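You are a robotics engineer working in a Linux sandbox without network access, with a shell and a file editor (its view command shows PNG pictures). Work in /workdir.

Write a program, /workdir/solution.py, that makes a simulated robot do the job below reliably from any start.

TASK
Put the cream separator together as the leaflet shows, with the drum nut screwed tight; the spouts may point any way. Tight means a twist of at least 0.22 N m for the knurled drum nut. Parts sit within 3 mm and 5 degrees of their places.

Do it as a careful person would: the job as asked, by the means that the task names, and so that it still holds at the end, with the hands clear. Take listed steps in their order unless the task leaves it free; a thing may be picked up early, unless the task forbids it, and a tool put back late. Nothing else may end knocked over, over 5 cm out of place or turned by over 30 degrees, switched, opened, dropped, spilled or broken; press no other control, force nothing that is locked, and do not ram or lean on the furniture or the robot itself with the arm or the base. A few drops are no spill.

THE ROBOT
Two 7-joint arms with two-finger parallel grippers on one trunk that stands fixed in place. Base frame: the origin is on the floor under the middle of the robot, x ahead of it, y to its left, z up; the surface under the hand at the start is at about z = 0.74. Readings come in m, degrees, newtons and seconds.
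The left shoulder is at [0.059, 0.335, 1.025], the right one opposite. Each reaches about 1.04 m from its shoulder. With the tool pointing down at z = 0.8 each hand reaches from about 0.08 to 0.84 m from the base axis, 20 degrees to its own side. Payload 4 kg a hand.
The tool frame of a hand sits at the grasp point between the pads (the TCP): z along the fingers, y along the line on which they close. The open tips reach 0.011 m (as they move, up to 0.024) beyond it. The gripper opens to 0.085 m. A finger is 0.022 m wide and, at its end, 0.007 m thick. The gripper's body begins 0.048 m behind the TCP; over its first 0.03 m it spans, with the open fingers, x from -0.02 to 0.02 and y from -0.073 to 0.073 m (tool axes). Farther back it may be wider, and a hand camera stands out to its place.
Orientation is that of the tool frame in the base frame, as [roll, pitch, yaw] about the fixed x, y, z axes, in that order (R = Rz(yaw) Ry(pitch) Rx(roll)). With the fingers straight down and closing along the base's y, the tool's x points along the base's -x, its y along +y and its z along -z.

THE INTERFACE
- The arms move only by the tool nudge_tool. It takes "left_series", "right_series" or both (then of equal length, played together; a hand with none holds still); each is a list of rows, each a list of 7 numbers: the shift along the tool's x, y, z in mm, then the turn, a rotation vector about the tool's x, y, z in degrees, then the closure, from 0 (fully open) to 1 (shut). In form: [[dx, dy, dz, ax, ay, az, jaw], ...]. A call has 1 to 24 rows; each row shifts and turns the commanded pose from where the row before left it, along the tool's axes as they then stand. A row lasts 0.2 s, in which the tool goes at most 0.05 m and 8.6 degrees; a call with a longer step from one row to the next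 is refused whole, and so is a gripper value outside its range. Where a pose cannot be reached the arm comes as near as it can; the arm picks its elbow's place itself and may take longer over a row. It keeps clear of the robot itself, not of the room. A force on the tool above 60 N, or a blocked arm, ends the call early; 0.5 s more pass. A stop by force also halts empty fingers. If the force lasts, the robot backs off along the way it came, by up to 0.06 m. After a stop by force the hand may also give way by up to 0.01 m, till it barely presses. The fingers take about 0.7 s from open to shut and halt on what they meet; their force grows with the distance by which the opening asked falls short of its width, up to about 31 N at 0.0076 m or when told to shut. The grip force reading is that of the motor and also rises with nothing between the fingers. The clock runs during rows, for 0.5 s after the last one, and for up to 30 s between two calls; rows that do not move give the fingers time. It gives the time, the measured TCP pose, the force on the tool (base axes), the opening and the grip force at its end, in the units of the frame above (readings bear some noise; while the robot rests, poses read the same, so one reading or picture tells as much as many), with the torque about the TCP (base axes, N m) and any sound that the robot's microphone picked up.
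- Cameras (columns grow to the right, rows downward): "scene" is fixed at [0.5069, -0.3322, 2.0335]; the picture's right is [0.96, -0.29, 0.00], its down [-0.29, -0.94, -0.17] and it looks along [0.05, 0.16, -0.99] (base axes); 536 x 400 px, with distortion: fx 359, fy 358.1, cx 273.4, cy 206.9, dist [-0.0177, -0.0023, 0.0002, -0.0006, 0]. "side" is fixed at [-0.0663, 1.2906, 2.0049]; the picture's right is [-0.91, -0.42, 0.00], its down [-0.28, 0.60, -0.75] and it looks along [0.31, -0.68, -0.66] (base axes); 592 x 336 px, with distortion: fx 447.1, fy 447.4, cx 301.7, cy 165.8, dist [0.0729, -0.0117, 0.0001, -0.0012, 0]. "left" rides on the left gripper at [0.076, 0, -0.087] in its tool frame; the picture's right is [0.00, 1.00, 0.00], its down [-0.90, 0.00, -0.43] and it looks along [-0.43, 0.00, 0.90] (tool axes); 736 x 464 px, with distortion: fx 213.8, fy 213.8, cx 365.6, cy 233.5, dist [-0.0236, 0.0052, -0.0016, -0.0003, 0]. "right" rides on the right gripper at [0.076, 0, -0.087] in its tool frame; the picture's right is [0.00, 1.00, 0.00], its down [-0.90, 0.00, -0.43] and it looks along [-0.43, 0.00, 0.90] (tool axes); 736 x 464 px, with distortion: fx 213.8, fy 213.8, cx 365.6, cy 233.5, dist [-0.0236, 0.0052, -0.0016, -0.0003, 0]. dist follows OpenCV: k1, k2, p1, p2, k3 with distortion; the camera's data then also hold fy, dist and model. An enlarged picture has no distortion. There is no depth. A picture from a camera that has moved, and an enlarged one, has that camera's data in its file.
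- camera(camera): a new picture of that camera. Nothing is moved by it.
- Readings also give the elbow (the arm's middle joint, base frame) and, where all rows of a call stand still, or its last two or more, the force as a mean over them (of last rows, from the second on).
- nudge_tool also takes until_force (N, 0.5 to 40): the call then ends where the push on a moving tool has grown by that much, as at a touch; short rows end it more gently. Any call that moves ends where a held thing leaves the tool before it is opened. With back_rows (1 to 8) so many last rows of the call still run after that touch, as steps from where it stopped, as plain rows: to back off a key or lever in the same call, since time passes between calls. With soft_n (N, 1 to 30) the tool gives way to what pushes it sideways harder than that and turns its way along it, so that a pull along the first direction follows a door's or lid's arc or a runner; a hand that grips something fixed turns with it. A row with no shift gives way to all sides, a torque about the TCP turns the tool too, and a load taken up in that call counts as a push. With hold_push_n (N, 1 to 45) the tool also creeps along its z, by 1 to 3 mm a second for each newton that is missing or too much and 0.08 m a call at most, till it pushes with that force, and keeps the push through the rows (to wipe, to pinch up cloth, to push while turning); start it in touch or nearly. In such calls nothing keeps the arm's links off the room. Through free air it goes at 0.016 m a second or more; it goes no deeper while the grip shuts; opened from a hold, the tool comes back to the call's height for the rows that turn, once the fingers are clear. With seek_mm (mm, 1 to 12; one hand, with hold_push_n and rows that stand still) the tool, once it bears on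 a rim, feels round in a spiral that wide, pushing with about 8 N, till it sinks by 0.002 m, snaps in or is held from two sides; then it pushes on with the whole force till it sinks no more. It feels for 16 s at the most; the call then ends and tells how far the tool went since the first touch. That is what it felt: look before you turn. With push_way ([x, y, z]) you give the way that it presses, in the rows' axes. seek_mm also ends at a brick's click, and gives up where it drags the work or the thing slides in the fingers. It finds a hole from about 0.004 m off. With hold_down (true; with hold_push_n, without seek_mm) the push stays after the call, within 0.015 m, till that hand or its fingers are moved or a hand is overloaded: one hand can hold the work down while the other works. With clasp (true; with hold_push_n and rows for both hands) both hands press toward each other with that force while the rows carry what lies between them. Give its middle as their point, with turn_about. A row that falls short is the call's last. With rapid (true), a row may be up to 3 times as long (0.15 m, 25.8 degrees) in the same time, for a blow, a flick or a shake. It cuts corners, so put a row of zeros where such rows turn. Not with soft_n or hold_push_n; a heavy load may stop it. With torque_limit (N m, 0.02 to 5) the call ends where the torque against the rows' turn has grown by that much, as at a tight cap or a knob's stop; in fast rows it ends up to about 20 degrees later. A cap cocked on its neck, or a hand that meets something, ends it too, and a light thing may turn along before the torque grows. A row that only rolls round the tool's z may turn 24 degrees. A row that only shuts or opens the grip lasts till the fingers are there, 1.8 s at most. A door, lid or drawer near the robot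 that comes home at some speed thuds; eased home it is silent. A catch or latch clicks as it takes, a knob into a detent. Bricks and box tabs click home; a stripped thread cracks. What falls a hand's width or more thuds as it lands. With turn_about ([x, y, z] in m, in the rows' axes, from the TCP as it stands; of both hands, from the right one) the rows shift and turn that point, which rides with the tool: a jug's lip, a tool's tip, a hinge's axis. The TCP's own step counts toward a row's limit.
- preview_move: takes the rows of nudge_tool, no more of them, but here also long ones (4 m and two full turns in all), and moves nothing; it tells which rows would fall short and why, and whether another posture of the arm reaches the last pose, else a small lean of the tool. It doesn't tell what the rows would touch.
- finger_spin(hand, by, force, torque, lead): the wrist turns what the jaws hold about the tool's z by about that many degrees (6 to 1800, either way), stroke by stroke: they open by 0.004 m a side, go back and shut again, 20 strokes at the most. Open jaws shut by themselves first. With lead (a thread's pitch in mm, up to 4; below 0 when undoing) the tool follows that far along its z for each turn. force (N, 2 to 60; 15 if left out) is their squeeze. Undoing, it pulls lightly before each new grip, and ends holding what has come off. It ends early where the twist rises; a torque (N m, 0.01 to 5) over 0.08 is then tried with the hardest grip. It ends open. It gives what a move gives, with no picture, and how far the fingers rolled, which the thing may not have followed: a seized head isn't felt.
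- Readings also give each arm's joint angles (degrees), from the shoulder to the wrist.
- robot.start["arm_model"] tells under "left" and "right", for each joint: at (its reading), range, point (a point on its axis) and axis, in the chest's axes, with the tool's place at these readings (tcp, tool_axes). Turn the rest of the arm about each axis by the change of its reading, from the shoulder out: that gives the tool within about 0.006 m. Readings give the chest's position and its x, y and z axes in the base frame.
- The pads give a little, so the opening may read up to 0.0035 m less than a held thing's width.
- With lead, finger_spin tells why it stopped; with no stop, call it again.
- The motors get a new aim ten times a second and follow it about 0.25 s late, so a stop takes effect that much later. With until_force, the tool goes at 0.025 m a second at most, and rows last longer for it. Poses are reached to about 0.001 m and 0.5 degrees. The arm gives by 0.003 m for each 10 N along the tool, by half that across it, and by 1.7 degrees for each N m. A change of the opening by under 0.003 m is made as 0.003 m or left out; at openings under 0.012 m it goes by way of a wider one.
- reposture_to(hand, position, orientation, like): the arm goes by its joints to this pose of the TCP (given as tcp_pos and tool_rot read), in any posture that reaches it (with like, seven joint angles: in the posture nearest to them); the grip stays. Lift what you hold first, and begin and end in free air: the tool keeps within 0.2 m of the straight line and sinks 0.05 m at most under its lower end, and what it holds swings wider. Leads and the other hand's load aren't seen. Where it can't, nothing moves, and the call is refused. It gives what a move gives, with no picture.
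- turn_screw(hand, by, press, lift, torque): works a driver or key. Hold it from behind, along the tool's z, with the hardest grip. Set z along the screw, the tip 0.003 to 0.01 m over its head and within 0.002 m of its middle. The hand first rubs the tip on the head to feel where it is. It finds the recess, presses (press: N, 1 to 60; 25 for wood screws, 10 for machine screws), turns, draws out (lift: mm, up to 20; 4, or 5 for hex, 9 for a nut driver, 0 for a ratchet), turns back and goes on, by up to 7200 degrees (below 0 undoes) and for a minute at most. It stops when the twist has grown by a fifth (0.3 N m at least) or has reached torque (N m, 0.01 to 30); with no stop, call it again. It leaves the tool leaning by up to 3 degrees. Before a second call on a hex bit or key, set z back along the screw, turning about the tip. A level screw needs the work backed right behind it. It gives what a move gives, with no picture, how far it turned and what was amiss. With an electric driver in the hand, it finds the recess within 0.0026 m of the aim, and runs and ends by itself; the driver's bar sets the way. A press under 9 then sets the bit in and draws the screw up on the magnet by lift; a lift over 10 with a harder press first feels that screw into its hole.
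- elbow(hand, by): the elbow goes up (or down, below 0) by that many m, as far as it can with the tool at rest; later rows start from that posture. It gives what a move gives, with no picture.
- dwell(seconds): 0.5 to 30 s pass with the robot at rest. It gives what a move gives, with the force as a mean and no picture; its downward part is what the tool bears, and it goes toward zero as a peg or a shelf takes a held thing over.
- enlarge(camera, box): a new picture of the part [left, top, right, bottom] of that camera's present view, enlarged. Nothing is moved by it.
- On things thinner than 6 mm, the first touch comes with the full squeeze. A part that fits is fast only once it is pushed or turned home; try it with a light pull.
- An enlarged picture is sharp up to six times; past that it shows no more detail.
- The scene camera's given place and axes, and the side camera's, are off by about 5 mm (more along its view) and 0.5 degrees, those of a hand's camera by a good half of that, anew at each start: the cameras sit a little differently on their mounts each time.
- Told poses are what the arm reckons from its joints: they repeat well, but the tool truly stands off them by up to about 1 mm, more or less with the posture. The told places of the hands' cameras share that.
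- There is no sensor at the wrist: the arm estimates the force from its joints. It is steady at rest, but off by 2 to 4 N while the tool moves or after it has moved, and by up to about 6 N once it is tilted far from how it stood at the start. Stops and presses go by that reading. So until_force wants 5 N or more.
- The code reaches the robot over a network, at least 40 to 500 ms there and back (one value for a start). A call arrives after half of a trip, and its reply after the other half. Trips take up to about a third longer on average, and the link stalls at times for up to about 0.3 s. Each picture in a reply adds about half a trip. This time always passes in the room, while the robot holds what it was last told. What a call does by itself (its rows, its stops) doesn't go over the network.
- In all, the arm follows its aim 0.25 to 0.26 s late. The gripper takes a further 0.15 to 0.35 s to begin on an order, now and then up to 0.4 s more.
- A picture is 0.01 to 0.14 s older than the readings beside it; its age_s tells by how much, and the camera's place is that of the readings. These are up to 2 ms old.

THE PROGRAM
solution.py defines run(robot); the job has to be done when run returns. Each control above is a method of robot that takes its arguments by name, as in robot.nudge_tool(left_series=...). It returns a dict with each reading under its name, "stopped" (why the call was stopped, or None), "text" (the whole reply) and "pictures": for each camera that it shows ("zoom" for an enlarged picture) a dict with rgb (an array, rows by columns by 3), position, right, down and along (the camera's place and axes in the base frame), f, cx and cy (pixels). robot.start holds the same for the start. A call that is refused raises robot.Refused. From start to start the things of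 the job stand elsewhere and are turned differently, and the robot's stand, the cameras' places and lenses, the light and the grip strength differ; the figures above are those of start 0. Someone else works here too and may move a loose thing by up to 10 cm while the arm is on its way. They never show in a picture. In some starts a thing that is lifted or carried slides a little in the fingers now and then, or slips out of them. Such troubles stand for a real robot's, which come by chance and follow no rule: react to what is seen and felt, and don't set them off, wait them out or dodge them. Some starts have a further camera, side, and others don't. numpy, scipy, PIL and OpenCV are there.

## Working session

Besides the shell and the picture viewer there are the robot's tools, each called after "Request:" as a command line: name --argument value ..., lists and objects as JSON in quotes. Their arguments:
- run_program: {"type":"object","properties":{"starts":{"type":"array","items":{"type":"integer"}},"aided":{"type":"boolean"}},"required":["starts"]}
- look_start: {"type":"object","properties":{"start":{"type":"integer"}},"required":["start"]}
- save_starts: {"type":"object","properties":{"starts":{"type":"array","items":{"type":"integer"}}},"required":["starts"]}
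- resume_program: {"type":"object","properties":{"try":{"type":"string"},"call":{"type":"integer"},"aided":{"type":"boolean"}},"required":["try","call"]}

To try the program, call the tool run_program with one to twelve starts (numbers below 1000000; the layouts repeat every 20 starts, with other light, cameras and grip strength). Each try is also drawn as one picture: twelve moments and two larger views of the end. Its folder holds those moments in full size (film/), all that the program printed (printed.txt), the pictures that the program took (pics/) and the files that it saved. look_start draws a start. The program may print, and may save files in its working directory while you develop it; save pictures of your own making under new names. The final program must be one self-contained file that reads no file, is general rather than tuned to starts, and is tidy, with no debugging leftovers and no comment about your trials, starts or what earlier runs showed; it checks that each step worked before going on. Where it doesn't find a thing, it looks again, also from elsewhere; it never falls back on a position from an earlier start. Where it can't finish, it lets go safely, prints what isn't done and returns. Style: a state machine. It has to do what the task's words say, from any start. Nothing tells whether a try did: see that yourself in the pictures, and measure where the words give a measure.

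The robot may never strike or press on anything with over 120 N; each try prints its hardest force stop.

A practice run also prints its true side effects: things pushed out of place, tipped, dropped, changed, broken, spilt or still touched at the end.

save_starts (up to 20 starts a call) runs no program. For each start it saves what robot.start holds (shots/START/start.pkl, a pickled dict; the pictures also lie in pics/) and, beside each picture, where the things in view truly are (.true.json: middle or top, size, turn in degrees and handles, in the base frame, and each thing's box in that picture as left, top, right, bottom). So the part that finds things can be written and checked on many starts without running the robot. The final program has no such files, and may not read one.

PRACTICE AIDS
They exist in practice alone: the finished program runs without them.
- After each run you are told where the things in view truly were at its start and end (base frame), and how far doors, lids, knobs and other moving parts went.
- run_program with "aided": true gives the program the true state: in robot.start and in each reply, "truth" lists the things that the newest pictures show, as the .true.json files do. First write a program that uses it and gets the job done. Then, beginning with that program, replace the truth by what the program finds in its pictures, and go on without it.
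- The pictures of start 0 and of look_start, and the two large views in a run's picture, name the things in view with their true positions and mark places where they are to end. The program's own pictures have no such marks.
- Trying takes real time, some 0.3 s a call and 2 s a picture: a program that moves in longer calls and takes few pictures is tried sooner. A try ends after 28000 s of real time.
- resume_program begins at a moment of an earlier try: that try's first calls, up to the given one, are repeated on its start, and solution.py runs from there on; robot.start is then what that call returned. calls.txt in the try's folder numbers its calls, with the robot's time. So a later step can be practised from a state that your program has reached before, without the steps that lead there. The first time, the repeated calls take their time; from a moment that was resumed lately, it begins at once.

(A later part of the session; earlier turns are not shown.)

```bash
cd /workdir; cat src/35_find*
```

```text
FIELD = np.array([[0.15, -0.85], [1.15, 0.65]])
# Lowest and highest tint of each paint, counted from that of the table's wood.
PAINTS = {"red": ((0.5, -9), (9, 9)), "orange": ((0.25, -9), (0.95, 0.1)),
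          "yellow": ((-0.35, -9), (0.25, -0.2)), "brass": ((-0.4, -9), (0.6, -0.07)),
          "wood": ((-0.2, -0.2), (0.2, 0.25)), "grey": ((-0.65, 0.15), (0.0, 0.9)),
          "blue": ((-9, 0.7), (-0.55, 9))}


class Plan:
    """A view redrawn as a map of the plane at a height; rows run along x and columns along y."""
    CELL = 1.5 * MM

    def __init__(self, view, height=TABLE):
        self.view, self.height, self.eye = view, height, view.camera()[0]
        rays = view.rays(np.array([[0, 0], [1, 0], [0, 1], [1, 1]]) * view.rgb.shape[1::-1])
        ends = self.eye[:2] + rays[:, :2] * (self.eye[2] - height) / np.maximum(-rays[:, 2:], 0.3)
        self.corner = np.maximum(ends.min(axis=0), FIELD[0] - 0.1)
        size = np.maximum((np.minimum(ends.max(axis=0), FIELD[1] + 0.1) - self.corner) / self.CELL, 9)
        pixels = view.project(self.point(np.indices(size.astype(int)).transpose(1, 2, 0)))
        self.rgb = cv2.remap(view.rgb, np.float32(pixels), None, cv2.INTER_LINEAR,
                             borderMode=cv2.BORDER_REPLICATE)
        self.open = sample(view.open, pixels)[..., 0]
        self.field = edge_field(self.rgb)[1] * self.open[..., None]

    def point(self, cells):
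        flat = self.corner + cells * self.CELL
        return np.concatenate([flat, np.full_like(flat[..., :1], self.height)], axis=-1)

    def peaks(self, score, least, apart):
        size = int(apart / self.CELL) | 1
        top = (score >= cv2.dilate(score, np.ones((size, size), np.uint8))) & (score > least)
        cells = np.argwhere(top)
        return cells[np.argsort(-score[top])]

    def round_things(self, shape, rise, most):
        """Likely places of a shape that stands `rise` over the plane."""
        score = np.zeros(self.open.shape, np.float32)
        nadir = (self.eye[:2] - self.corner) / self.CELL
        for radius, height in shape.circles:
            scale = 1 / (1 - (rise + height) / (self.eye[2] - self.height))
            cells = radius * scale / self.CELL
            row, column = np.indices((2 * int(cells + 3) + 1,) * 2) - int(cells + 3)
            band = np.exp(-(np.hypot(row, column) - cells) ** 2 / 1.5)
            kernel = doubled(unit(np.dstack([column, row]))) * (band / band.sum())[..., None]
            match = sum(cv2.filter2D(self.field[..., k], -1, kernel[..., k],
                                     borderType=cv2.BORDER_CONSTANT) for k in range(2))
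            warp = np.c_[np.eye(2) * scale, nadir[::-1] * (1 - scale)]
            score += cv2.warpAffine(cv2.dilate(match, np.ones((3, 3), np.uint8)), warp,
                                    match.shape[::-1], flags=cv2.INTER_LINEAR | cv2.WARP_INVERSE_MAP)
        score = cv2.GaussianBlur(score / len(shape.circles), (0, 0), 1.0)
        return [self.point(cell) + rise * UP for cell in self.peaks(score, 0.17, 0.03)[:most]]

    def stencil(self, image, inside, outside, headings, least):
        """Scores, places and headings at which an image is high inside a pattern and low outside."""
        half = int(abs(np.vstack([inside, outside])).max() * 1.45 / self.CELL) + 2
        image, scores = np.float32(np.where(self.open, image, 0.5)), []
        for heading in headings:
            kernel = np.zeros((2 * half + 1,) * 2, np.float32)
            for points, weight in ((inside, 1.0), (outside, -1.0)):
                cells = np.round(points @ turn(heading * UP)[:2, :2].T / self.CELL).astype(int) + half
                np.add.at(kernel, tuple(cells.T), weight / len(points))
            scores.append(cv2.filter2D(image, -1, kernel) * self.open)
        best, which = np.max(scores, axis=0), np.argmax(scores, axis=0)
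        return [(best[tuple(cell)], self.point(cell), headings[which[tuple(cell)]])
                for cell in self.peaks(best, least, 0.1)[:3]]


def patch(x0, x1, y0, y1):
    """Points all over a rectangle that is given in mm."""
    return np.mgrid[x0:x1 + 0.1:1.5, y0:y1 + 0.1:1.5].reshape(2, -1).T * MM


def tint(rgb):
    """Redness and blueness of colours, whatever their brightness."""
    light = np.log(np.float32(rgb) + 8)
    return light[..., ::2] - light[..., 1:2]


def off_paint(view, thing):
    """How far a thing's colour in a view is from its paint; a glaring face tells less."""
    radius, height, name = thing.shape.paint
    points = thing.to_base(ring(radius * MM, height * MM, 24)[0] if thing.tilt < 45 else thing.shape.probe)
    points = points[view.shows(points, [thing])]
    if len(points) < 4:
        return 1.0
    colour = view.colour(points)
    shade = tint(colour) - view.arm.wood
    return np.linalg.norm(shade - np.clip(shade, *PAINTS[name])) * (0.3 if colour.max() > 250 else 1)


def merit(sighting):
    return sighting.count * (sighting.support - 0.6)


def sight_round_things(plan, shape, rises, others=()):
    """All sightings in a plan of an upright shape that stands at one of some heights."""
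    sightings = []
    for rise in rises:
        for place in plan.round_things(shape, rise, 12 if shape is DISC else 3):
            if np.all((place[:2] > FIELD[0]) & (place[:2] < FIELD[1])):
                seen = Sighting(plan.view, [Thing(shape, place)], others, spread(1.5, 1.5, 2))
                whole = len(shape.edges(seen.thing.to_own(plan.eye))[0])
                seen.support -= off_paint(plan.view, seen.thing)
                if seen.support > 0.68 and seen.count > 0.4 * whole:
                    seen.height = place[2]
                    sightings.append(seen)
    return sightings


def aspects(shape):
    """The ways a shape can look from above: its axes, and points and directions of its edges."""
    turns, edges = [], []
    for tilt in range(0, 181, 18):
        own = Thing(shape, -shape.height / 2 * turn([0, tilt, 0])[:, 2], turn([0, tilt, 0]))
        points, directions = shape.edges(own.to_own(0.3 * UP))
        shown = np.flatnonzero(~hidden(own.to_base(points), 0.3 * UP, [own]))
        shown = shown[np.linspace(0, len(shown) - 1, 64).astype(int)]
        for spin in np.linspace(0, 360, int(24 * np.sin(np.radians(tilt))) + 1, endpoint=False):
            turns.append(turn(spin * UP) @ own.axes)
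            edges.append([points[shown] - shape.height / 2 * UP, directions[shown]] @ turns[-1].T)
    return np.array(turns), *np.swapaxes(edges, 0, 1)


def likely_poses(view, shape, terrain):
    """Poses, however turned, in which a shape on the terrain best fits a view's edges; best first.

    The picture is searched tile by tile, since a shape looks nearly the same all over a tile.
    """
    tile, margin, eye = 24, 100, view.camera()[0]
    stride = max(2.5 * MM * view.focal / (eye[2] - TABLE), 2.5)
    angles = np.arange(8) * np.pi / 4
    matches = np.maximum(view.field @ np.float32([np.cos(angles), np.sin(angles)]), 0) ** 2
    matches = cv2.GaussianBlur(cv2.dilate(matches, np.ones((int(stride) | 1,) * 2, np.uint8)), (0, 0), stride / 2)
    cells = (np.array(view.open.shape) / stride).astype(int)
    matches = np.pad(matches[np.ix_(*[np.int32(np.arange(n) * stride) for n in cells])].transpose(2, 0, 1),
                     ((0, 0), (margin, margin), (margin, margin)))
    windows = np.lib.stride_tricks.sliding_window_view(matches, (tile, tile), axis=(1, 2))
    turns, points, directions = aspects(shape)
    found = []
    for row, column, rise in product(*[range(0, n, tile) for n in cells], (0, 0.035, 0.075, 0.12, 0.17)):
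        pixel = (np.array([column, row]) + tile / 2) * stride
        ray = view.rays(pixel)
        frame = swing(UP, -ray)
        upward = (frame @ turns)[:, 2, 2:]
        heights = TABLE + rise + (shape.outline[:, 0] * np.sqrt(1.0001 - upward ** 2)
                                  - (shape.outline[:, 1] - shape.height / 2) * upward).max(axis=1)
        middles = eye + ray * ((eye[2] - heights) / max(-ray[2], 0.2))[:, None]
        if eye[2] - heights.max() < 0.07 or terrain.lack(middles[:1], 50, 0) + heights[0] < TABLE + rise - 0.02:
            continue
        starts = middles[:, None] + points @ frame.T
        normals = doubled(view.normals(starts, starts + 0.2 * MM * directions @ frame.T))
        bins = np.int32(np.round(np.arctan2(normals[..., 1], normals[..., 0]) * 4 / np.pi)) % 8
        corners = np.int32(np.round(view.project(starts)[..., ::-1] / stride)) + margin - tile // 2
        corners = np.clip(corners, 0, np.array(windows.shape[1:3]) - 1)
        # Edges of a rare direction count more, or every long straight edge would fit a side view.
        weights = 1 / (abs(normals @ normals.transpose(0, 2, 1) + 1) ** 4).sum(axis=-1, dtype=np.float32)
        scores = windows[bins, corners[..., 0], corners[..., 1]].reshape(*bins.shape, -1)
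        scores = ((weights / weights.sum(axis=1, keepdims=True))[:, None] @ scores)[:, 0]
        for number in np.argsort(-scores.max(axis=1))[:5]:
            ray = view.rays((np.array([column, row]) + divmod(scores[number].argmax(), tile)[::-1]) * stride)
            middle = eye + ray * (eye[2] - heights[number]) / max(-ray[2], 0.2)
            axes = swing(UP, -ray) @ turns[number]
            found.append((scores[number].max(), Thing(shape, middle - shape.height / 2 * axes[:, 2], axes)))
    rays = np.zeros((0, 3))
    for _, thing in sorted(found, key=lambda pair: -pair[0]):
        ray = unit(thing.middle - eye)
        if (np.linalg.norm(rays - ray, axis=1) < 0.04).sum() < 4 and terrain.buries(thing) < 0.5:
            rays = np.vstack([rays, ray])
            yield thing


def at_rest(thing, eye):
    """The thing on the table in the nearest of its resting poses, on the same line of sight."""
    tilt = min(thing.shape.resting_tilts(), key=lambda tilt: abs(tilt - thing.tilt))
    axis = turn(heading_of(thing.axes[:, 2]) * UP) @ turn([0, tilt, 0]) @ UP
    thing, ray = thing.turned(swing(thing.axes[:, 2], axis)), thing.middle - eye
    return Thing(thing.shape, thing.place + ray * (TABLE - thing.lowest) / ray[2], thing.axes)


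def sight_resting(view, thing, others, doubt):
    """A sighting of a thing that rests on a level top."""
    lying = thing.shape is TAP or 1 < thing.tilt < 179
    return Sighting(view, [thing], others, spread(doubt, doubt, 0.5, about_z=doubt * lying), thing.middle)


def sight_anyhow(view, shape, others, terrain):
    """Sightings of a shape that may lie in any way among known things; best first."""
    others = [thing for thing in others if len(thing.shape.circles)]
    pegs = [thing for thing in others if thing.shape is PEG and shape in CONES]
    view, eye, sightings = view.without([thing for thing in others if thing not in pegs]), view.camera()[0], []
    places = Plan(view).round_things(shape, 0.0, 3) + [peg.place + PEG_SHELF * UP for peg in pegs]
    for thing in [*(Thing(shape, place) for place in places), *islice(likely_poses(view, shape, terrain), 32)]:
        frame = swing(UP, unit(eye - thing.middle))
        near = [other for other in others if apart(other, thing) < 0.2]
        rough = Sighting(view, [thing], near, spread(2, 2, 12, 8, 8, 6), thing.middle, frame)
        if rough.support < 0.4:
            continue
        propped = Sighting(view, rough.things, near, spread(1, 1, 5, 3, 3, 2), rough.thing.middle, frame)
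        propped.support -= 0.06
        for seen in (propped, sight_resting(view, at_rest(rough.thing, eye), near, 2)):
            points = seen.thing.to_base(shape.probe)
            floating = seen is propped and (terrain.lack(points * [1, 1, 0], 6, 0) < TABLE + 4 * MM
                                            or terrain.lack(points, 6, 0) < -0.015)
            seen.support -= off_paint(view, seen.thing) / 2
            if seen.support > 0.55 and seen.weakest > 0.45 and seen.count > 40 and not (
                    floating or terrain.buries(seen.thing) > 0.25 or seen.thing.lowest < TABLE - 0.01):
                sightings.append(seen)
    return sorted(sightings, key=merit, reverse=True)


def right_way_round(view, thing):
    """Settles which face of a nut or a float is up: the nut's bore is chamfered at its foot."""
    facing = unit(thing.to_own(view.camera()[0]) - thing.shape.height / 2 * UP)[2]
    if thing.shape is NUT and abs(facing) > 0.55:
        rings = np.array([ring(radius * MM, NUT.height * (facing > 0), 24)[0] for radius in (9.2, 11.5)])
        inner, outer = np.log(np.float32(sample(view.rgb, view.project(thing.to_base(rings)))).sum(-1) + 20)
        wrong = (np.median(abs(inner - outer)) > 0.25) == (facing > 0)
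    else:
        wrong = thing.shape is FLOAT and thing.tilt > 90
    return thing.flipped() if wrong else thing


def lying_tap(middle, heading):
    """The tap on the table, where it rests on collar and head; `heading` is from head to tip."""
    along = unit(-level(heading) - 0.055 * UP)
    across = unit(np.cross(along, UP))
    place = np.array([*middle[:2], TABLE + 9.6 * MM]) - TAP_MIDDLE * along
    return Thing(TAP, place, np.stack([np.cross(across, along), across, along], axis=1))


def sight_taps(view, others=()):
    """All sightings of the lying tap, a dark T on a lighter ground."""
    plan, sightings = Plan(view, TABLE + 10 * MM), []
    light = np.float32(plan.rgb.max(axis=-1))
    dark = np.clip(1.6 - 2 * light / (np.median(light[plan.open > 0]) + 1), 0, 1)
    inside = np.vstack([patch(-59, -45, -19, 19), patch(-43, 58, -3, 3), patch(40, 56, -6, 6)])
    outside = np.vstack([patch(-33, 30, 12, 18), patch(-33, 30, -18, -12), patch(-72, -69, -19, 19)])
    for score, middle, heading in plan.stencil(dark, inside, outside, np.arange(0, 360, 8), 0.5):
        seen = Sighting(view, [lying_tap(middle, heading)], others, spread(2, 2, about_z=3), middle)
        seen.support = (seen.support + 2 * score) / 3 + 0.05
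        if seen.support > 0.72 and seen.count > 45:
            sightings.append(seen)
    return sightings


def with_nozzle_found(view, thing):
    """A spout turned so that its nozzle lies on the strip that is least like wood."""
    tip = thing.shape.boxes[0, 1, 0] / MM
    inside = patch(70, tip - 4, -8, 8)
    outside = np.vstack([patch(74, tip, 21, 24), patch(74, tip, -24, -21)])
    turns = thing.axes @ turn(np.arange(0, 360, 3)[:, None] * UP)

    def unlike_wood(flat):
        points = thing.place + np.c_[flat, np.full(len(flat), 0.014)] @ turns.transpose(0, 2, 1)
        pixels = view.project(points)
        unlike = np.linalg.norm(tint(sample(view.rgb, pixels)) - view.arm.wood, axis=-1)
        return np.where(sample(view.open, pixels)[..., 0], np.minimum(unlike, 0.4), 0.15).mean(axis=1)

    score = unlike_wood(inside) - unlike_wood(outside)
    return Thing(thing.shape, thing.place, turns[score.argmax()]), score.max()


def wood_tint(plans):
    """The commonest warm tint in some plans."""
    tints = np.vstack([tint(plan.rgb[plan.open > 0][::5]) for plan in plans])
    counts, reds, blues = np.histogram2d(*tints.T, bins=45, range=[[0, 0.9], [-1.2, -0.3]])
    red, blue = np.unravel_index(cv2.GaussianBlur(counts, (0, 0), 1.5).argmax(), counts.shape)
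    return np.array([reds[red], blues[blue]]) + 0.01


def sight_leaflet(view):
    """The leaflet, found by the pale strip along its foot; None if the view doesn't show it."""
    plan = Plan(view)
    pale = np.clip((tint(plan.rgb) - view.arm.wood) @ [-0.5, 1.0] / 0.45, 0, 1)
    ends = np.vstack([patch(2, 14, 222, 280), patch(2, 14, -280, -222)])
    outside = np.vstack([patch(-14, -3, -205, 205), ends, ends, ends])
    for _, place, heading in plan.stencil(pale, patch(2, 14, -205, 205), outside,
                                          np.arange(-30, 31, 2), 0.62):
        return Thing(LEAFLET, place, turn(heading * UP) @ turn([0, 30, 0]))
    return None


def drying_board(cones):
    """The board with its three by three pegs, from the cones that are on it."""
    places = np.array([cone.place for cone in cones]) * [1, 1, 0]
    gaps = (places[:, None] - places).reshape(-1, 3)
    gaps = gaps[abs(np.linalg.norm(gaps, axis=1) - PEG_PITCH) < 0.005]
    axes = turn(heading_of(level(4 * heading_of(gaps)).sum(axis=0)) / 4 * UP)
    return [Thing(PEG, place + TABLE * UP, axes) for place in places]


def sort_out(sightings, spare=0):
    """Groups the sightings by thing, best first, and drops those whose room a better one takes.

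    Of each shape it keeps as many as there are, and `spare` more.
    """
    groups, kept = [], []
    for seen in sorted(sightings, key=merit, reverse=True):
        for group in groups:
            if group[0].thing.shape is seen.thing.shape and apart(group[0].thing, seen.thing) < 0.015:
                group.append(seen)
                break
        else:
            groups.append([seen])
    for group in sorted(groups, key=lambda group: -sum(map(merit, group))):
        thing, rivals = group[0].thing, [other[0].thing for other in kept]
        if sum(rival.shape is thing.shape for rival in rivals) < max(ORDER.count(thing.shape), 1) + spare and all(
                apart(thing, rival) > 0.7 * (thing.shape.radius + rival.shape.radius) for rival in rivals):
            kept.append(group)
    return kept


def calibrate(arm, groups):
    """Finds how a hand camera sits, from groups of sightings of one resting thing each."""
    groups = [[s for s in group if s.view.arm is arm] for group in groups]
    groups = [group for group in groups if group]
    views = list({id(s.view): s.view for group in groups for s in group}.values())
    doubt = np.r_[spread(3, 3, 3, 0.3, 0.3, 0.3), np.tile([0.5 * MM], 3 * len(views)),
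                  np.tile([0.02, 0.02, 0.5 * MM], len(groups))]
    normal, right = np.eye(len(doubt)), np.zeros(len(doubt))
    for number, group in enumerate(groups):
        for seen in group:
            points = seen.points + [*group[0].thing.place[:2], seen.height]

            def misses(change):
                pixels = seen.view.project(points + change[6:], change[:6])
                return seen.targets - (pixels * seen.normals).sum(-1)

            now = misses(np.zeros(9))
            slopes = np.array([(now - misses(step)) / 1e-4 for step in np.eye(9) * 1e-4])
            own = np.r_[0:6, 6 + 3 * views.index(seen.view) + np.arange(3),
                        6 + 3 * (len(views) + number) + np.arange(3)]
            slopes = np.vstack([slopes, slopes[6:]]) * doubt[own, None]
            normal[np.ix_(own, own)] += slopes @ slopes.T
            right[own] += slopes @ now
    arm.mount = (np.linalg.solve(normal, right) * doubt)[:6]
```

```bash
cd /workdir; cat src/40_plan*
```

```text
# ---------------------------------------------------------------- planning

class Terrain:
    """The heights of what stands on the table, the walls behind and beside it, and the other hand."""
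    CELL = 2 * MM
    CORNER = np.array([-0.1, -1.1])

    def __init__(self, things, walls, hand=None):
        self.heights, self.grown = np.full((750, 1000), TABLE, np.float32), {}
        for thing in things:
            cloud = thing.to_base(thing.shape.cloud)
            np.maximum.at(self.heights, self.cells(cloud), np.float32(cloud[:, 2]))
        self.walls, self.hand = walls, None if hand is None else KDTree(hand)

    def cells(self, points):
        cells = np.int32((points[..., :2] - self.CORNER) / self.CELL)
        return np.clip(cells[..., 0], 0, 749), np.clip(cells[..., 1], 0, 999)

    def lack(self, points, beside, below):
        """By how much each set of points must rise to keep these margins, given in mm."""
        if beside not in self.grown:
            size = 2 * round(beside * MM / self.CELL) + 1
            form = cv2.MORPH_ELLIPSE if size < 20 else cv2.MORPH_RECT
            self.grown[beside] = cv2.dilate(self.heights, cv2.getStructuringElement(form, (size, size)))
        return (self.grown[beside][self.cells(points)] + below * MM - points[..., 2]).max(axis=-1)

    def buries(self, thing):
        """The share of a thing that is inside or under others."""
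        return (self.lack(thing.to_base(thing.shape.probe)[:, None], 0, -3) > 0).mean()

    def barred(self, points):
        """Which sets of points reach into a wall or close to the other hand."""
        barred = ((points[..., 0] > self.walls[0]) | (points[..., 1] < self.walls[1])).any(axis=-1)
        if self.hand is not None:
            gaps = self.hand.query(points[..., ::5, :], distance_upper_bound=0.025)[0]
            barred |= np.isfinite(gaps).any(axis=-1)
        return barred


def posed(points, places, axes):
    return places[..., None, :] + points @ np.swapaxes(axes, -1, -2)


def burden(arm, terrain, places, axes, openings, headroom, drop=0.0):
    """How awkward tool poses are (infinitely so if impossible), and by how much they must rise.

    The pads are at the first opening and the rest at the second. The arm has to reach
    `headroom` higher as well, and a pose may rise by `drop` to come clear.
    """
    ease = np.minimum(arm.ease(places, axes), arm.ease(places + headroom * UP, axes))
    cost, rise, near = np.full(len(places), np.inf), np.zeros(len(places)), ease > 0
    if near.any():
        pads = posed(hand_points(openings[0])[0], places[near], axes[near])
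        body = posed(hand_points(openings[1])[1], places[near], axes[near])
        forearm = terrain.lack(arm.forearm(places[near], axes[near]), 45, 60)
        lack = np.max([terrain.lack(pads, 2, 1), terrain.lack(body, 4, 3), forearm], axis=0).clip(0)
        tight = 0.4 * (terrain.lack(pads, 8, 1) > lack + MM) + 0.8 * (terrain.lack(body, 14, 9) > lack)
        roll = arm.posture(places[near], axes[near])[3]
        value = tight + 40 * lack + 3 * (1 - np.minimum(ease[near], 1)) ** 2 + (roll / 130) ** 2
        cost[near] = np.where((lack > drop + 0.3 * MM) | terrain.barred(body), np.inf, value)
        rise[near] = lack
    return cost, rise


class Grip:
    """How a shape is taken. All arguments are in mm.

    The pads close to `width` on the point at `height`, which is on the axis or else on the wall
    at radius `rim`. They reach up to `depth` past that point but stay above `floor`, and open
    by `gap` to come and go. The part may be let go up to `drop` over its seat. From `entry`
    over its seat on, it has to be lined up exactly. A soft part is pressed in by `squeeze` only.
    On the seat the hand must be free to turn by `sweep` degrees to both sides.
    """
    SLANT = 0.0  # The angle of the jaws' line to the part's foot.

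    def __init__(self, width, height, depth, gap, floor=None, entry=0, rim=0, drop=0, squeeze=99, sweep=0):
        self.width, self.height, self.depth, self.entry, self.rim, self.drop = (
            np.array([width, height, depth, entry, rim, drop]) * MM)
        self.floor = None if floor is None else floor * MM
        self.opening = min((width + gap) * MM, FULL_OPENING)
        self.closed, self.sweep = max(width - squeeze, 0) * MM, sweep
        self.loose = min(self.opening, self.width + 10 * MM)

    def fits(self, reading):
        """Whether an opening reads as it does on the part; the pads give a little."""
        return max(self.width - 4.5 * MM, MM) < reading < self.width + 2.5 * MM

    def loads(self, shape):
        """The ways to hold a shape: its pose in the tool frame, and the tool's lean from its axis.

        A grip without a floor may be made from any side on which the open hand is clear.
        """
        leans = range(-165, 181, 15) if self.floor is None else (0, 10, 20, 30, 40, 50, 58, -10, -20)
        for lean, side in product(leans, (-1, 1) if self.rim else (0,)):
            axes, angle, depth = attitude(0, lean), np.radians(abs(lean)), self.depth
            if self.floor is not None:
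                depth = min(depth, (self.height - self.floor - 0.011 * np.sin(angle)) / np.cos(angle))
            place = self.height * UP + side * self.rim * axes[:, 1] + (depth - tip_reach(self.width)) * axes[:, 2]
            load = Thing(shape, np.zeros(3)).seen_from(place, axes)
            if depth >= 2.5 * MM and (self.floor is not None or not hand_touches(
                    load.to_base(shape.cloud), self.opening, 0.4 * MM)):
                yield load, lean

    def way(self, axes):
        """The direction from which the open hand comes, and in which it leaves."""
        return UP

    def settled(self, load):
        """How a load lies once the pads have closed on it."""
        return load


class SlantGrip(Grip):
    """One finger goes aslant into the hole of a disc, and the other comes onto its sloping wall."""
    SLANT, WALL = 25.0, 40.0

    def __init__(self):
        super().__init__(9, height=14.65, depth=10, gap=8, rim=12, drop=30)

    def loads(self, shape):
        for side in (-1, 1):
            axes = attitude(0, 0) @ turn([-side * self.SLANT, 0, 0])
            place = self.height * UP + axes @ [0, side * self.rim, self.depth - tip_reach(self.opening)]
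            yield Thing(shape, np.zeros(3)).seen_from(place, axes), 0

    def way(self, axes):
        return -axes[:, 2]

    def settled(self, load):
        """The wall tips till it lies flat on the pad."""
        pivot = np.array([0.0, 0.0, tip_reach(self.width) - self.depth / 2])
        rotation = turn([np.sign(load.axes[1, 2]) * (self.WALL - self.SLANT), 0, 0])
        return load.carried(pivot - rotation @ pivot, rotation)


GRIPS = {
    DRUM_BASE: Grip(16, height=62, depth=16, gap=24, floor=40, entry=9, sweep=45),
    DISTRIBUTOR: Grip(23, height=38, depth=15, gap=20, floor=20, entry=83),
    DISC: Grip(57, height=0.5, depth=6, gap=16, floor=-11, entry=42, drop=30),
    PARTING_CONE: Grip(33.5, height=23, depth=7, gap=18, floor=14, entry=26, squeeze=5),
    HOOD: Grip(75, height=33, depth=8, gap=10, floor=18, entry=18),
    NUT: Grip(33.5, height=12, depth=10, gap=18, floor=3, entry=14, sweep=45),
    SKIM_SPOUT: Grip(4.5, height=29, depth=8, gap=8.5, floor=19, entry=7, rim=62.5),
    CREAM_SPOUT: Grip(4.5, height=28, depth=12, gap=9.5, floor=13, entry=7, rim=62),
    CHAMBER: Grip(4.5, height=61, depth=14, gap=14, floor=42, entry=7, rim=62),
    FLOAT: Grip(52, height=14, depth=8, gap=16, floor=4, entry=6, drop=4),
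    BOWL: Grip(4.5, height=89, depth=16, gap=20, floor=66, entry=7, rim=98),
    TAP: Grip(42, height=112.4, depth=0, gap=18, entry=18),
}
STEM_GRIPS = [Grip(8.4, height, depth=0, gap=14) for height in (36, 46, 56, 68, 80, 88)]
# Further grips, for parts that have fallen.
RESCUE_GRIPS = {
    DRUM_BASE: [Grip(16, height=33, depth=10, gap=12), Grip(16, height=55, depth=8, gap=12),
                Grip(16, height=76, depth=8, gap=24)],
    DISTRIBUTOR: [Grip(23, height=28, depth=8, gap=12), Grip(23, height=50, depth=7, gap=20)],
    DISC: [Grip(57, height=0.5, depth=6, gap=16), SlantGrip()],
    PARTING_CONE: [Grip(57, height=0.5, depth=6, gap=16, squeeze=5), Grip(33.5, height=23, depth=6, gap=18, squeeze=5)],
    HOOD: [Grip(75, height=14, depth=8, gap=10)],
    NUT: [Grip(33.5, height=8, depth=4, gap=18), Grip(33.5, height=8, depth=4, gap=9)],
    SKIM_SPOUT: [Grip(4.5, height=1.5, depth=3, gap=10, rim=56.5), Grip(4.5, height=29, depth=6, gap=8, rim=62.5)],
    CREAM_SPOUT: [Grip(4.5, height=1.5, depth=3, gap=10, rim=56.5)],
    CHAMBER: [Grip(9.5, height=12, depth=6, gap=14, rim=59.3)],
    FLOAT: [Grip(52, height=10, depth=5, gap=16)],
    BOWL: [],
}
HEADINGS = np.arange(-180.0, 180.0, 5.0)
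RETREAT = 0.09  # How far a hand keeps back before and after a handover.
HANDOVER = 6.0  # About what a handover costs.


class Move:
    """A way to handle a part; `load` is the part's pose in the tool frame.

    It ends on the part's seat with the tool's axes as `put`, or with the part at `spot`. That is
    in the air if the other hand takes the part over there for the move `onward`. With neither
    of the two, the end is chosen once the part is in the hand.
    """

    def __init__(self, cost, arm, grip, load, put=None, spot=None, onward=None):
        self.cost, self.arm, self.grip, self.load = cost, arm, grip, load
        self.put, self.spot, self.onward = put, spot, onward


def cheapest(moves):
    """The possible ones of some moves, the least awkward first."""
    return sorted((move for move in moves if np.isfinite(move.cost)), key=lambda move: move.cost)


def holding(thing, load):
    """The tool's pose at which a load is where a thing is."""
    axes = thing.axes @ load.axes.T
    return thing.place - axes @ load.place, axes


def seat_burden(arm, load, axes, goal, terrain, top):
    grip = GRIPS[load.shape]
    return burden(arm, terrain, goal - axes @ load.place, axes, (grip.width + 4 * MM, grip.loose),
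                  top + 0.015 - goal[2], grip.drop)[0]


def take_burden(arm, part, grip, load, terrain):
    """The tool's places and axes all round a part for a way of holding it, and their burdens."""
    axes = part.axes @ turn(HEADINGS[:, None] * UP) @ load.axes.T
    places, cost = part.place - axes @ load.place, np.full(len(axes), np.inf)
    slope = np.maximum(abs(axes[:, 2, 1]) - np.sin(np.radians(grip.SLANT)), 0)
    usable = (slope < 0.22) & (axes[:, 2, 2] < -0.4)
    cost[usable] = burden(arm, terrain, places[usable], axes[usable], (grip.opening,) * 2, 0.08)[0]
    return places, axes, cost + 4 * slope


def hindrance(part, goal, loose):
    """For each heading of a seated part, how much a nozzle on it is in the way of the loose things."""
    points = [thing.to_base(thing.shape.probe)[:, :2] for thing in loose if thing is not part]
    if part.shape not in NOZZLES or not points:
        return np.zeros(len(HEADINGS))
    ends = goal + (part.shape.boxes[0, 1, 0] - 0.015) * level(HEADINGS)
    return np.interp(KDTree(np.vstack(points)).query(ends[:, :2])[0], [0.03, 0.06, 0.1], [3.0, 0.5, 0.0])


def seating_moves(arm, part, goal, terrains, top, loose=()):
    """For each way of holding a part, the best move that brings it straight to its seat."""
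    grip, nozzle = GRIPS[part.shape], hindrance(part, goal, loose)
    for load, lean in grip.loads(part.shape):
        places, axes, take = take_burden(arm, part, grip, load, terrains[0])
        if np.isinf(take).all():
            continue
        ends, span = attitude(HEADINGS, lean), grip.sweep // 5
        put = seat_burden(arm, load, ends, goal, terrains[1], top)
        put = np.max([np.roll(put, k) for k in range(-span, span + 1)], axis=0)
        turns = wrap(HEADINGS - tool_heading(axes)[:, None])
        total = take[:, None] + put + abs(turns) / 400
        total += np.interp(heading_of(part.axes[:, 0]) + turns, HEADINGS, nozzle, period=360)
        first, second = np.unravel_index(total.argmin(), total.shape)
        yield Move(total[first, second] + abs(lean) / 50 + 0.3 * (lean < 0), arm, grip,
                   part.seen_from(places[first], axes[first]), ends[second])


def all_loads(shape):
    return [(grip, load) for grip in (GRIPS[shape], *RESCUE_GRIPS[shape]) for load, _ in grip.loads(shape)]


def pick_ups(arm, part, terrain):
    """For each way of holding a part, however it lies, the best move that comes down to pick it up."""
    for grip, load in all_loads(part.shape):
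        places, axes, costs = take_burden(arm, part, grip, load, terrain)
        place, axes, cost = places[costs.argmin()], axes[costs.argmin()], costs.min()
        load = part.seen_from(place, axes)
        passing = load.to_base(part.shape.probe) - np.arange(0.004, 0.06, 0.008)[:, None, None] * axes[2]
        if np.isfinite(cost) and (grip.SLANT or not hand_touches(passing, grip.opening, 0.4 * MM)):
            yield Move(cost + 3 * (1 + axes[2, 2]) + bool(grip.SLANT), arm, grip, load)


def free_places(shape, terrain):
    """Places on the table with room for an upright shape."""
    middles = np.mgrid[0.38:0.72:0.03, -0.5:0.38:0.03].reshape(2, -1).T
    places = np.c_[middles, np.full(len(middles), TABLE)]
    points = shape.probe[np.hypot(*shape.probe[:, :2].T) < shape.radius + MM]
    return places[terrain.lack(places[:, None] + points, 25, 0) < 2 * MM]


class Stands:
    """Upright poses in which a part can be left, each with the cost of going on from there."""

    def __init__(self, spots, terrain):
        poses = [(cost, Thing(spot.shape, spot.place, turn(heading * UP)))
                 for cost, spot in spots for heading in HEADINGS[::3]]
        poses = [(cost, thing) for cost, thing in poses if thing.shape not in NOZZLES
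                 or terrain.lack(thing.to_base(thing.shape.probe), 12, 0) < 2 * MM]
        self.costs, self.things, self.terrain = [c for c, _ in poses], [t for _, t in poses], terrain

    def move(self, arm, grip, load):
        """The best move that leaves a load standing."""
        if not self.things:
            return Move(np.inf, arm, grip, load)
        axes = np.array([thing.axes for thing in self.things]) @ load.axes.T
        places = np.array([thing.place for thing in self.things]) - axes @ load.place
        cost = self.costs + 2 * (1 + axes[:, 2, 2]) + burden(
            arm, self.terrain, places, axes, (grip.width + 4 * MM, grip.opening), 0.06, grip.drop)[0]
        return Move(cost.min(), arm, grip, load, spot=self.things[cost.argmin()])


def passes_by(grip, load, other_grip, other_load):
    """Whether an open hand comes to its load along its fingers, clear of that and of the other hand."""
    place, axes = holding(load, other_load)
    other = place + np.vstack(hand_points(other_grip.width)) @ axes.T
    backs = np.array([0, 0.01, 0.02, 0.035, 0.05, 0.07])[:, None, None] * UP
    return not (hand_touches(other + backs, grip.opening, 3 * MM)
                or hand_touches(load.to_base(load.shape.probe) + backs, grip.opening, 0.4 * MM))


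def handovers(giver, taker, grip, load, stands):
    """Moves that pass a load in the air to the other hand, which can then leave it standing."""
    random, terrain = np.random.default_rng(0), stands.terrain
    axes = Rotation.from_quat(random.normal(size=(6000, 4))).as_matrix()
    places = random.uniform([0.38, -0.2, 0.88], [0.66, 0.2, 1.15], (6000, 3))

    def ease(arm, places, axes):
        return np.min([arm.ease(places, axes), arm.ease(places - RETREAT * axes[..., 2], axes),
                       0.6 - 3 * arm.outward * axes[:, 1, 2], np.ones(len(axes))], axis=0)

    def clear(points, places, axes):
        return terrain.lack(posed(points[::7], places, axes), 20, 40) < 0

    easy = ease(giver, places, axes) > 0.5
    easy[easy] = clear(giver.body(load), places[easy], axes[easy])
    places, axes = places[easy], axes[easy]
    cost = 3 * (1 - ease(giver, places, axes)) + 3 * (places[:, 2] - TABLE)
    for other_grip, other_load in all_loads(load.shape):
        onward = stands.move(taker, other_grip, other_load)
        if np.isinf(onward.cost) or other_grip.SLANT:
            continue
        for azimuth in range(0, 360, 15):
            turned = Thing(load.shape, other_load.place, other_load.axes @ turn(azimuth * UP))
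            shift, rotation = holding(load, turned)
            if rotation[2, 2] > 0.3 or not (passes_by(other_grip, turned, grip, load)
                                            and passes_by(grip, load, other_grip, turned)):
                continue
            ends, end_axes = places + axes @ shift, axes @ rotation
            room = ease(taker, ends, end_axes)
            usable = room > 0.3
            usable[usable] = clear(taker.body(None), ends[usable], end_axes[usable])
            total = np.where(usable, cost + 3 * (1 - room), np.inf) + onward.cost + rotation[2, 2]
            for best in np.argsort(total)[:2]:
                yield Move(total[best], giver, grip, load, spot=load.carried(places[best], axes[best]),
                           onward=Move(onward.cost, taker, other_grip, turned))


def tap_load(grip, heading, lean):
    """The lying tap in a tool that has it between the pads; heading 0 is toward the tip."""
    tap, axes, slant = lying_tap((0, 0), 0), attitude(heading, lean), np.sin(np.radians(lean))
    tips = tap.to_base(grip.height * UP) + 0.0105 * slant * level(heading)
    tips[2] = TABLE + 2 * MM + 0.011 * abs(slant)
    return tap.seen_from(tips - tip_reach(grip.width) * axes[:, 2], axes)


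def tap_moves(arms, tap, goal, terrains):
    """Moves that stand the tap in its socket, or else first lay it down where that can be done.

    The first terrain is the present one, the second the one in which the bowl is on.
    """
    middles = np.mgrid[0.42:0.74:0.04, -0.48:0.4:0.04].reshape(2, -1).T
    spots = [lying_tap(middle, heading) for middle in middles for heading in range(-120, 121, 15)]
    lack = terrains[0].lack(np.array([spot.to_base(TAP.probe) for spot in spots]), 30, 0)
    taps = [tap] + [spot for spot, rise in zip(spots, lack) if rise < 2 * MM]
    places, turns = np.array([t.place for t in taps]), np.array([t.axes for t in taps])

    def costs(arm, terrain, grip, load, which=slice(None)):
        axes = turns[which] @ load.axes.T
        return burden(arm, terrain, places[which] - axes @ load.place, axes, (grip.opening,) * 2, 0.06)[0]

    onward, grip = np.full(len(taps), np.inf), GRIPS[TAP]
    for arm, lean in product(arms, (45, 50, 55)):
        load, axes = tap_load(grip, 0, lean), attitude(HEADINGS, lean - 93)
        put = seat_burden(arm, load, axes, goal, terrains[1], goal[2] + 0.11)
        total = costs(arm, terrains[1], grip, load) + put.min()
        onward = np.minimum(onward, total)
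        yield Move(total[0], arm, grip, load, axes[put.argmin()])
    onward += np.linalg.norm(places - tap.place, axis=1)
    good = 1 + np.argsort(onward[1:])[:300]
    for arm, grip, heading, lean in product(arms, STEM_GRIPS, (0, 180), range(-24, 49, 12)):
        load = tap_load(grip, heading, lean)
        take = costs(arm, terrains[0], grip, load, [0])[0]
        if len(good) and np.isfinite(take):
            total = take + costs(arm, terrains[0], grip, load, good) + onward[good] + abs(lean) / 50
            yield Move(total.min() + 1.5, arm, grip, load, spot=taps[good[total.argmin()]])


def arch(arm, terrain, points, start, end, bulge, margin):
    """Tool poses from over one pose to over another, as low as keeps the hand's points clear.

    The wrist's angles change evenly on the way, so that it meets none of their limits.
    `bulge` takes the wrist aside (x, y) and bends it (twist, bend) in the middle of the way.
    """
    def need(places, turns):
        return places[:, 2] + np.maximum(terrain.lack(posed(points, places, turns), margin, 14),
                                         terrain.lack(arm.forearm(places, turns), 45, 65))

    ends, end_axes = np.array([start[0], end[0]]), np.array([start[1], end[1]])
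    wrists, *angles = arm.posture(ends, end_axes)
    length = max(np.linalg.norm(wrists[1] - wrists[0]), np.linalg.norm(ends[1] - ends[0]))
    count = int((length + 2 * np.linalg.norm(bulge[:2])) / 0.04
                + (abs(np.diff(angles)).max() + 2 * np.linalg.norm(bulge[2:])) / 12) + 2
    hump = np.sin(np.linspace(0, np.pi, count))[:, None]
    wrists = np.linspace(*wrists, count) + hump * [*bulge[:2], 0]
    out = (wrists - arm.shoulder) * [1, 1, 0]
    radii = np.linalg.norm(out, axis=1, keepdims=True)
    wrists += unit(out) * np.maximum(min(radii[0, 0], radii[-1, 0], 0.3) - radii, 0)
    for _ in range(3):
        angles = np.transpose(arm.posture(wrists[[0, -1]] + WRIST_TO_TCP * end_axes[..., 2], end_axes)[1:])
        places, turns = arm.poses(wrists, np.linspace(*angles, count) + hump * [*bulge[2:], 0])
        needs, between = need(places, turns), (places[1:] + places[:-1]) / 2
        steps = np.max([needs[:-1], needs[1:], need(between, turns[1:]), need(between, turns[:-1])], axis=0)
        needs = np.max([np.r_[steps, 0], np.r_[0, steps], places[:, 2]], axis=0)
        needs = np.minimum(np.maximum.accumulate(needs), np.maximum.accumulate(needs[::-1])[::-1])
        wrists[:, 2] += needs - places[:, 2]
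        places[:, 2] = needs
    return places, turns


def route(arm, terrain, start, end, load, margin=14):
    """Waypoints of an arch that the arm can follow with a load, or None; the side margin is in mm."""
    points = arm.body(load)
    ends = min(arm.ease(*start), arm.ease(*end))
    random, best = np.random.default_rng(0), (-np.inf, np.zeros(4), None)
    for number in range(90):
        bulge = random.normal(size=4) * [0.1, 0.14, 25, 20] * min(number, 1)
        bulge = bulge if number < 45 else best[1] + bulge / 3
        places, turns = arch(arm, terrain, points, start, end, bulge, margin)
        ease = arm.ease(places, turns).min() - terrain.barred(posed(points, places[1:-1], turns[1:-1])).any()
        best = max(best, (ease, bulge, list(zip(places, turns))), key=lambda option: option[0])
        if ease > min(0.3, ends - 0.1):
            break
    return best[2] if best[0] > min(-0.05, ends - 0.1) else None
```

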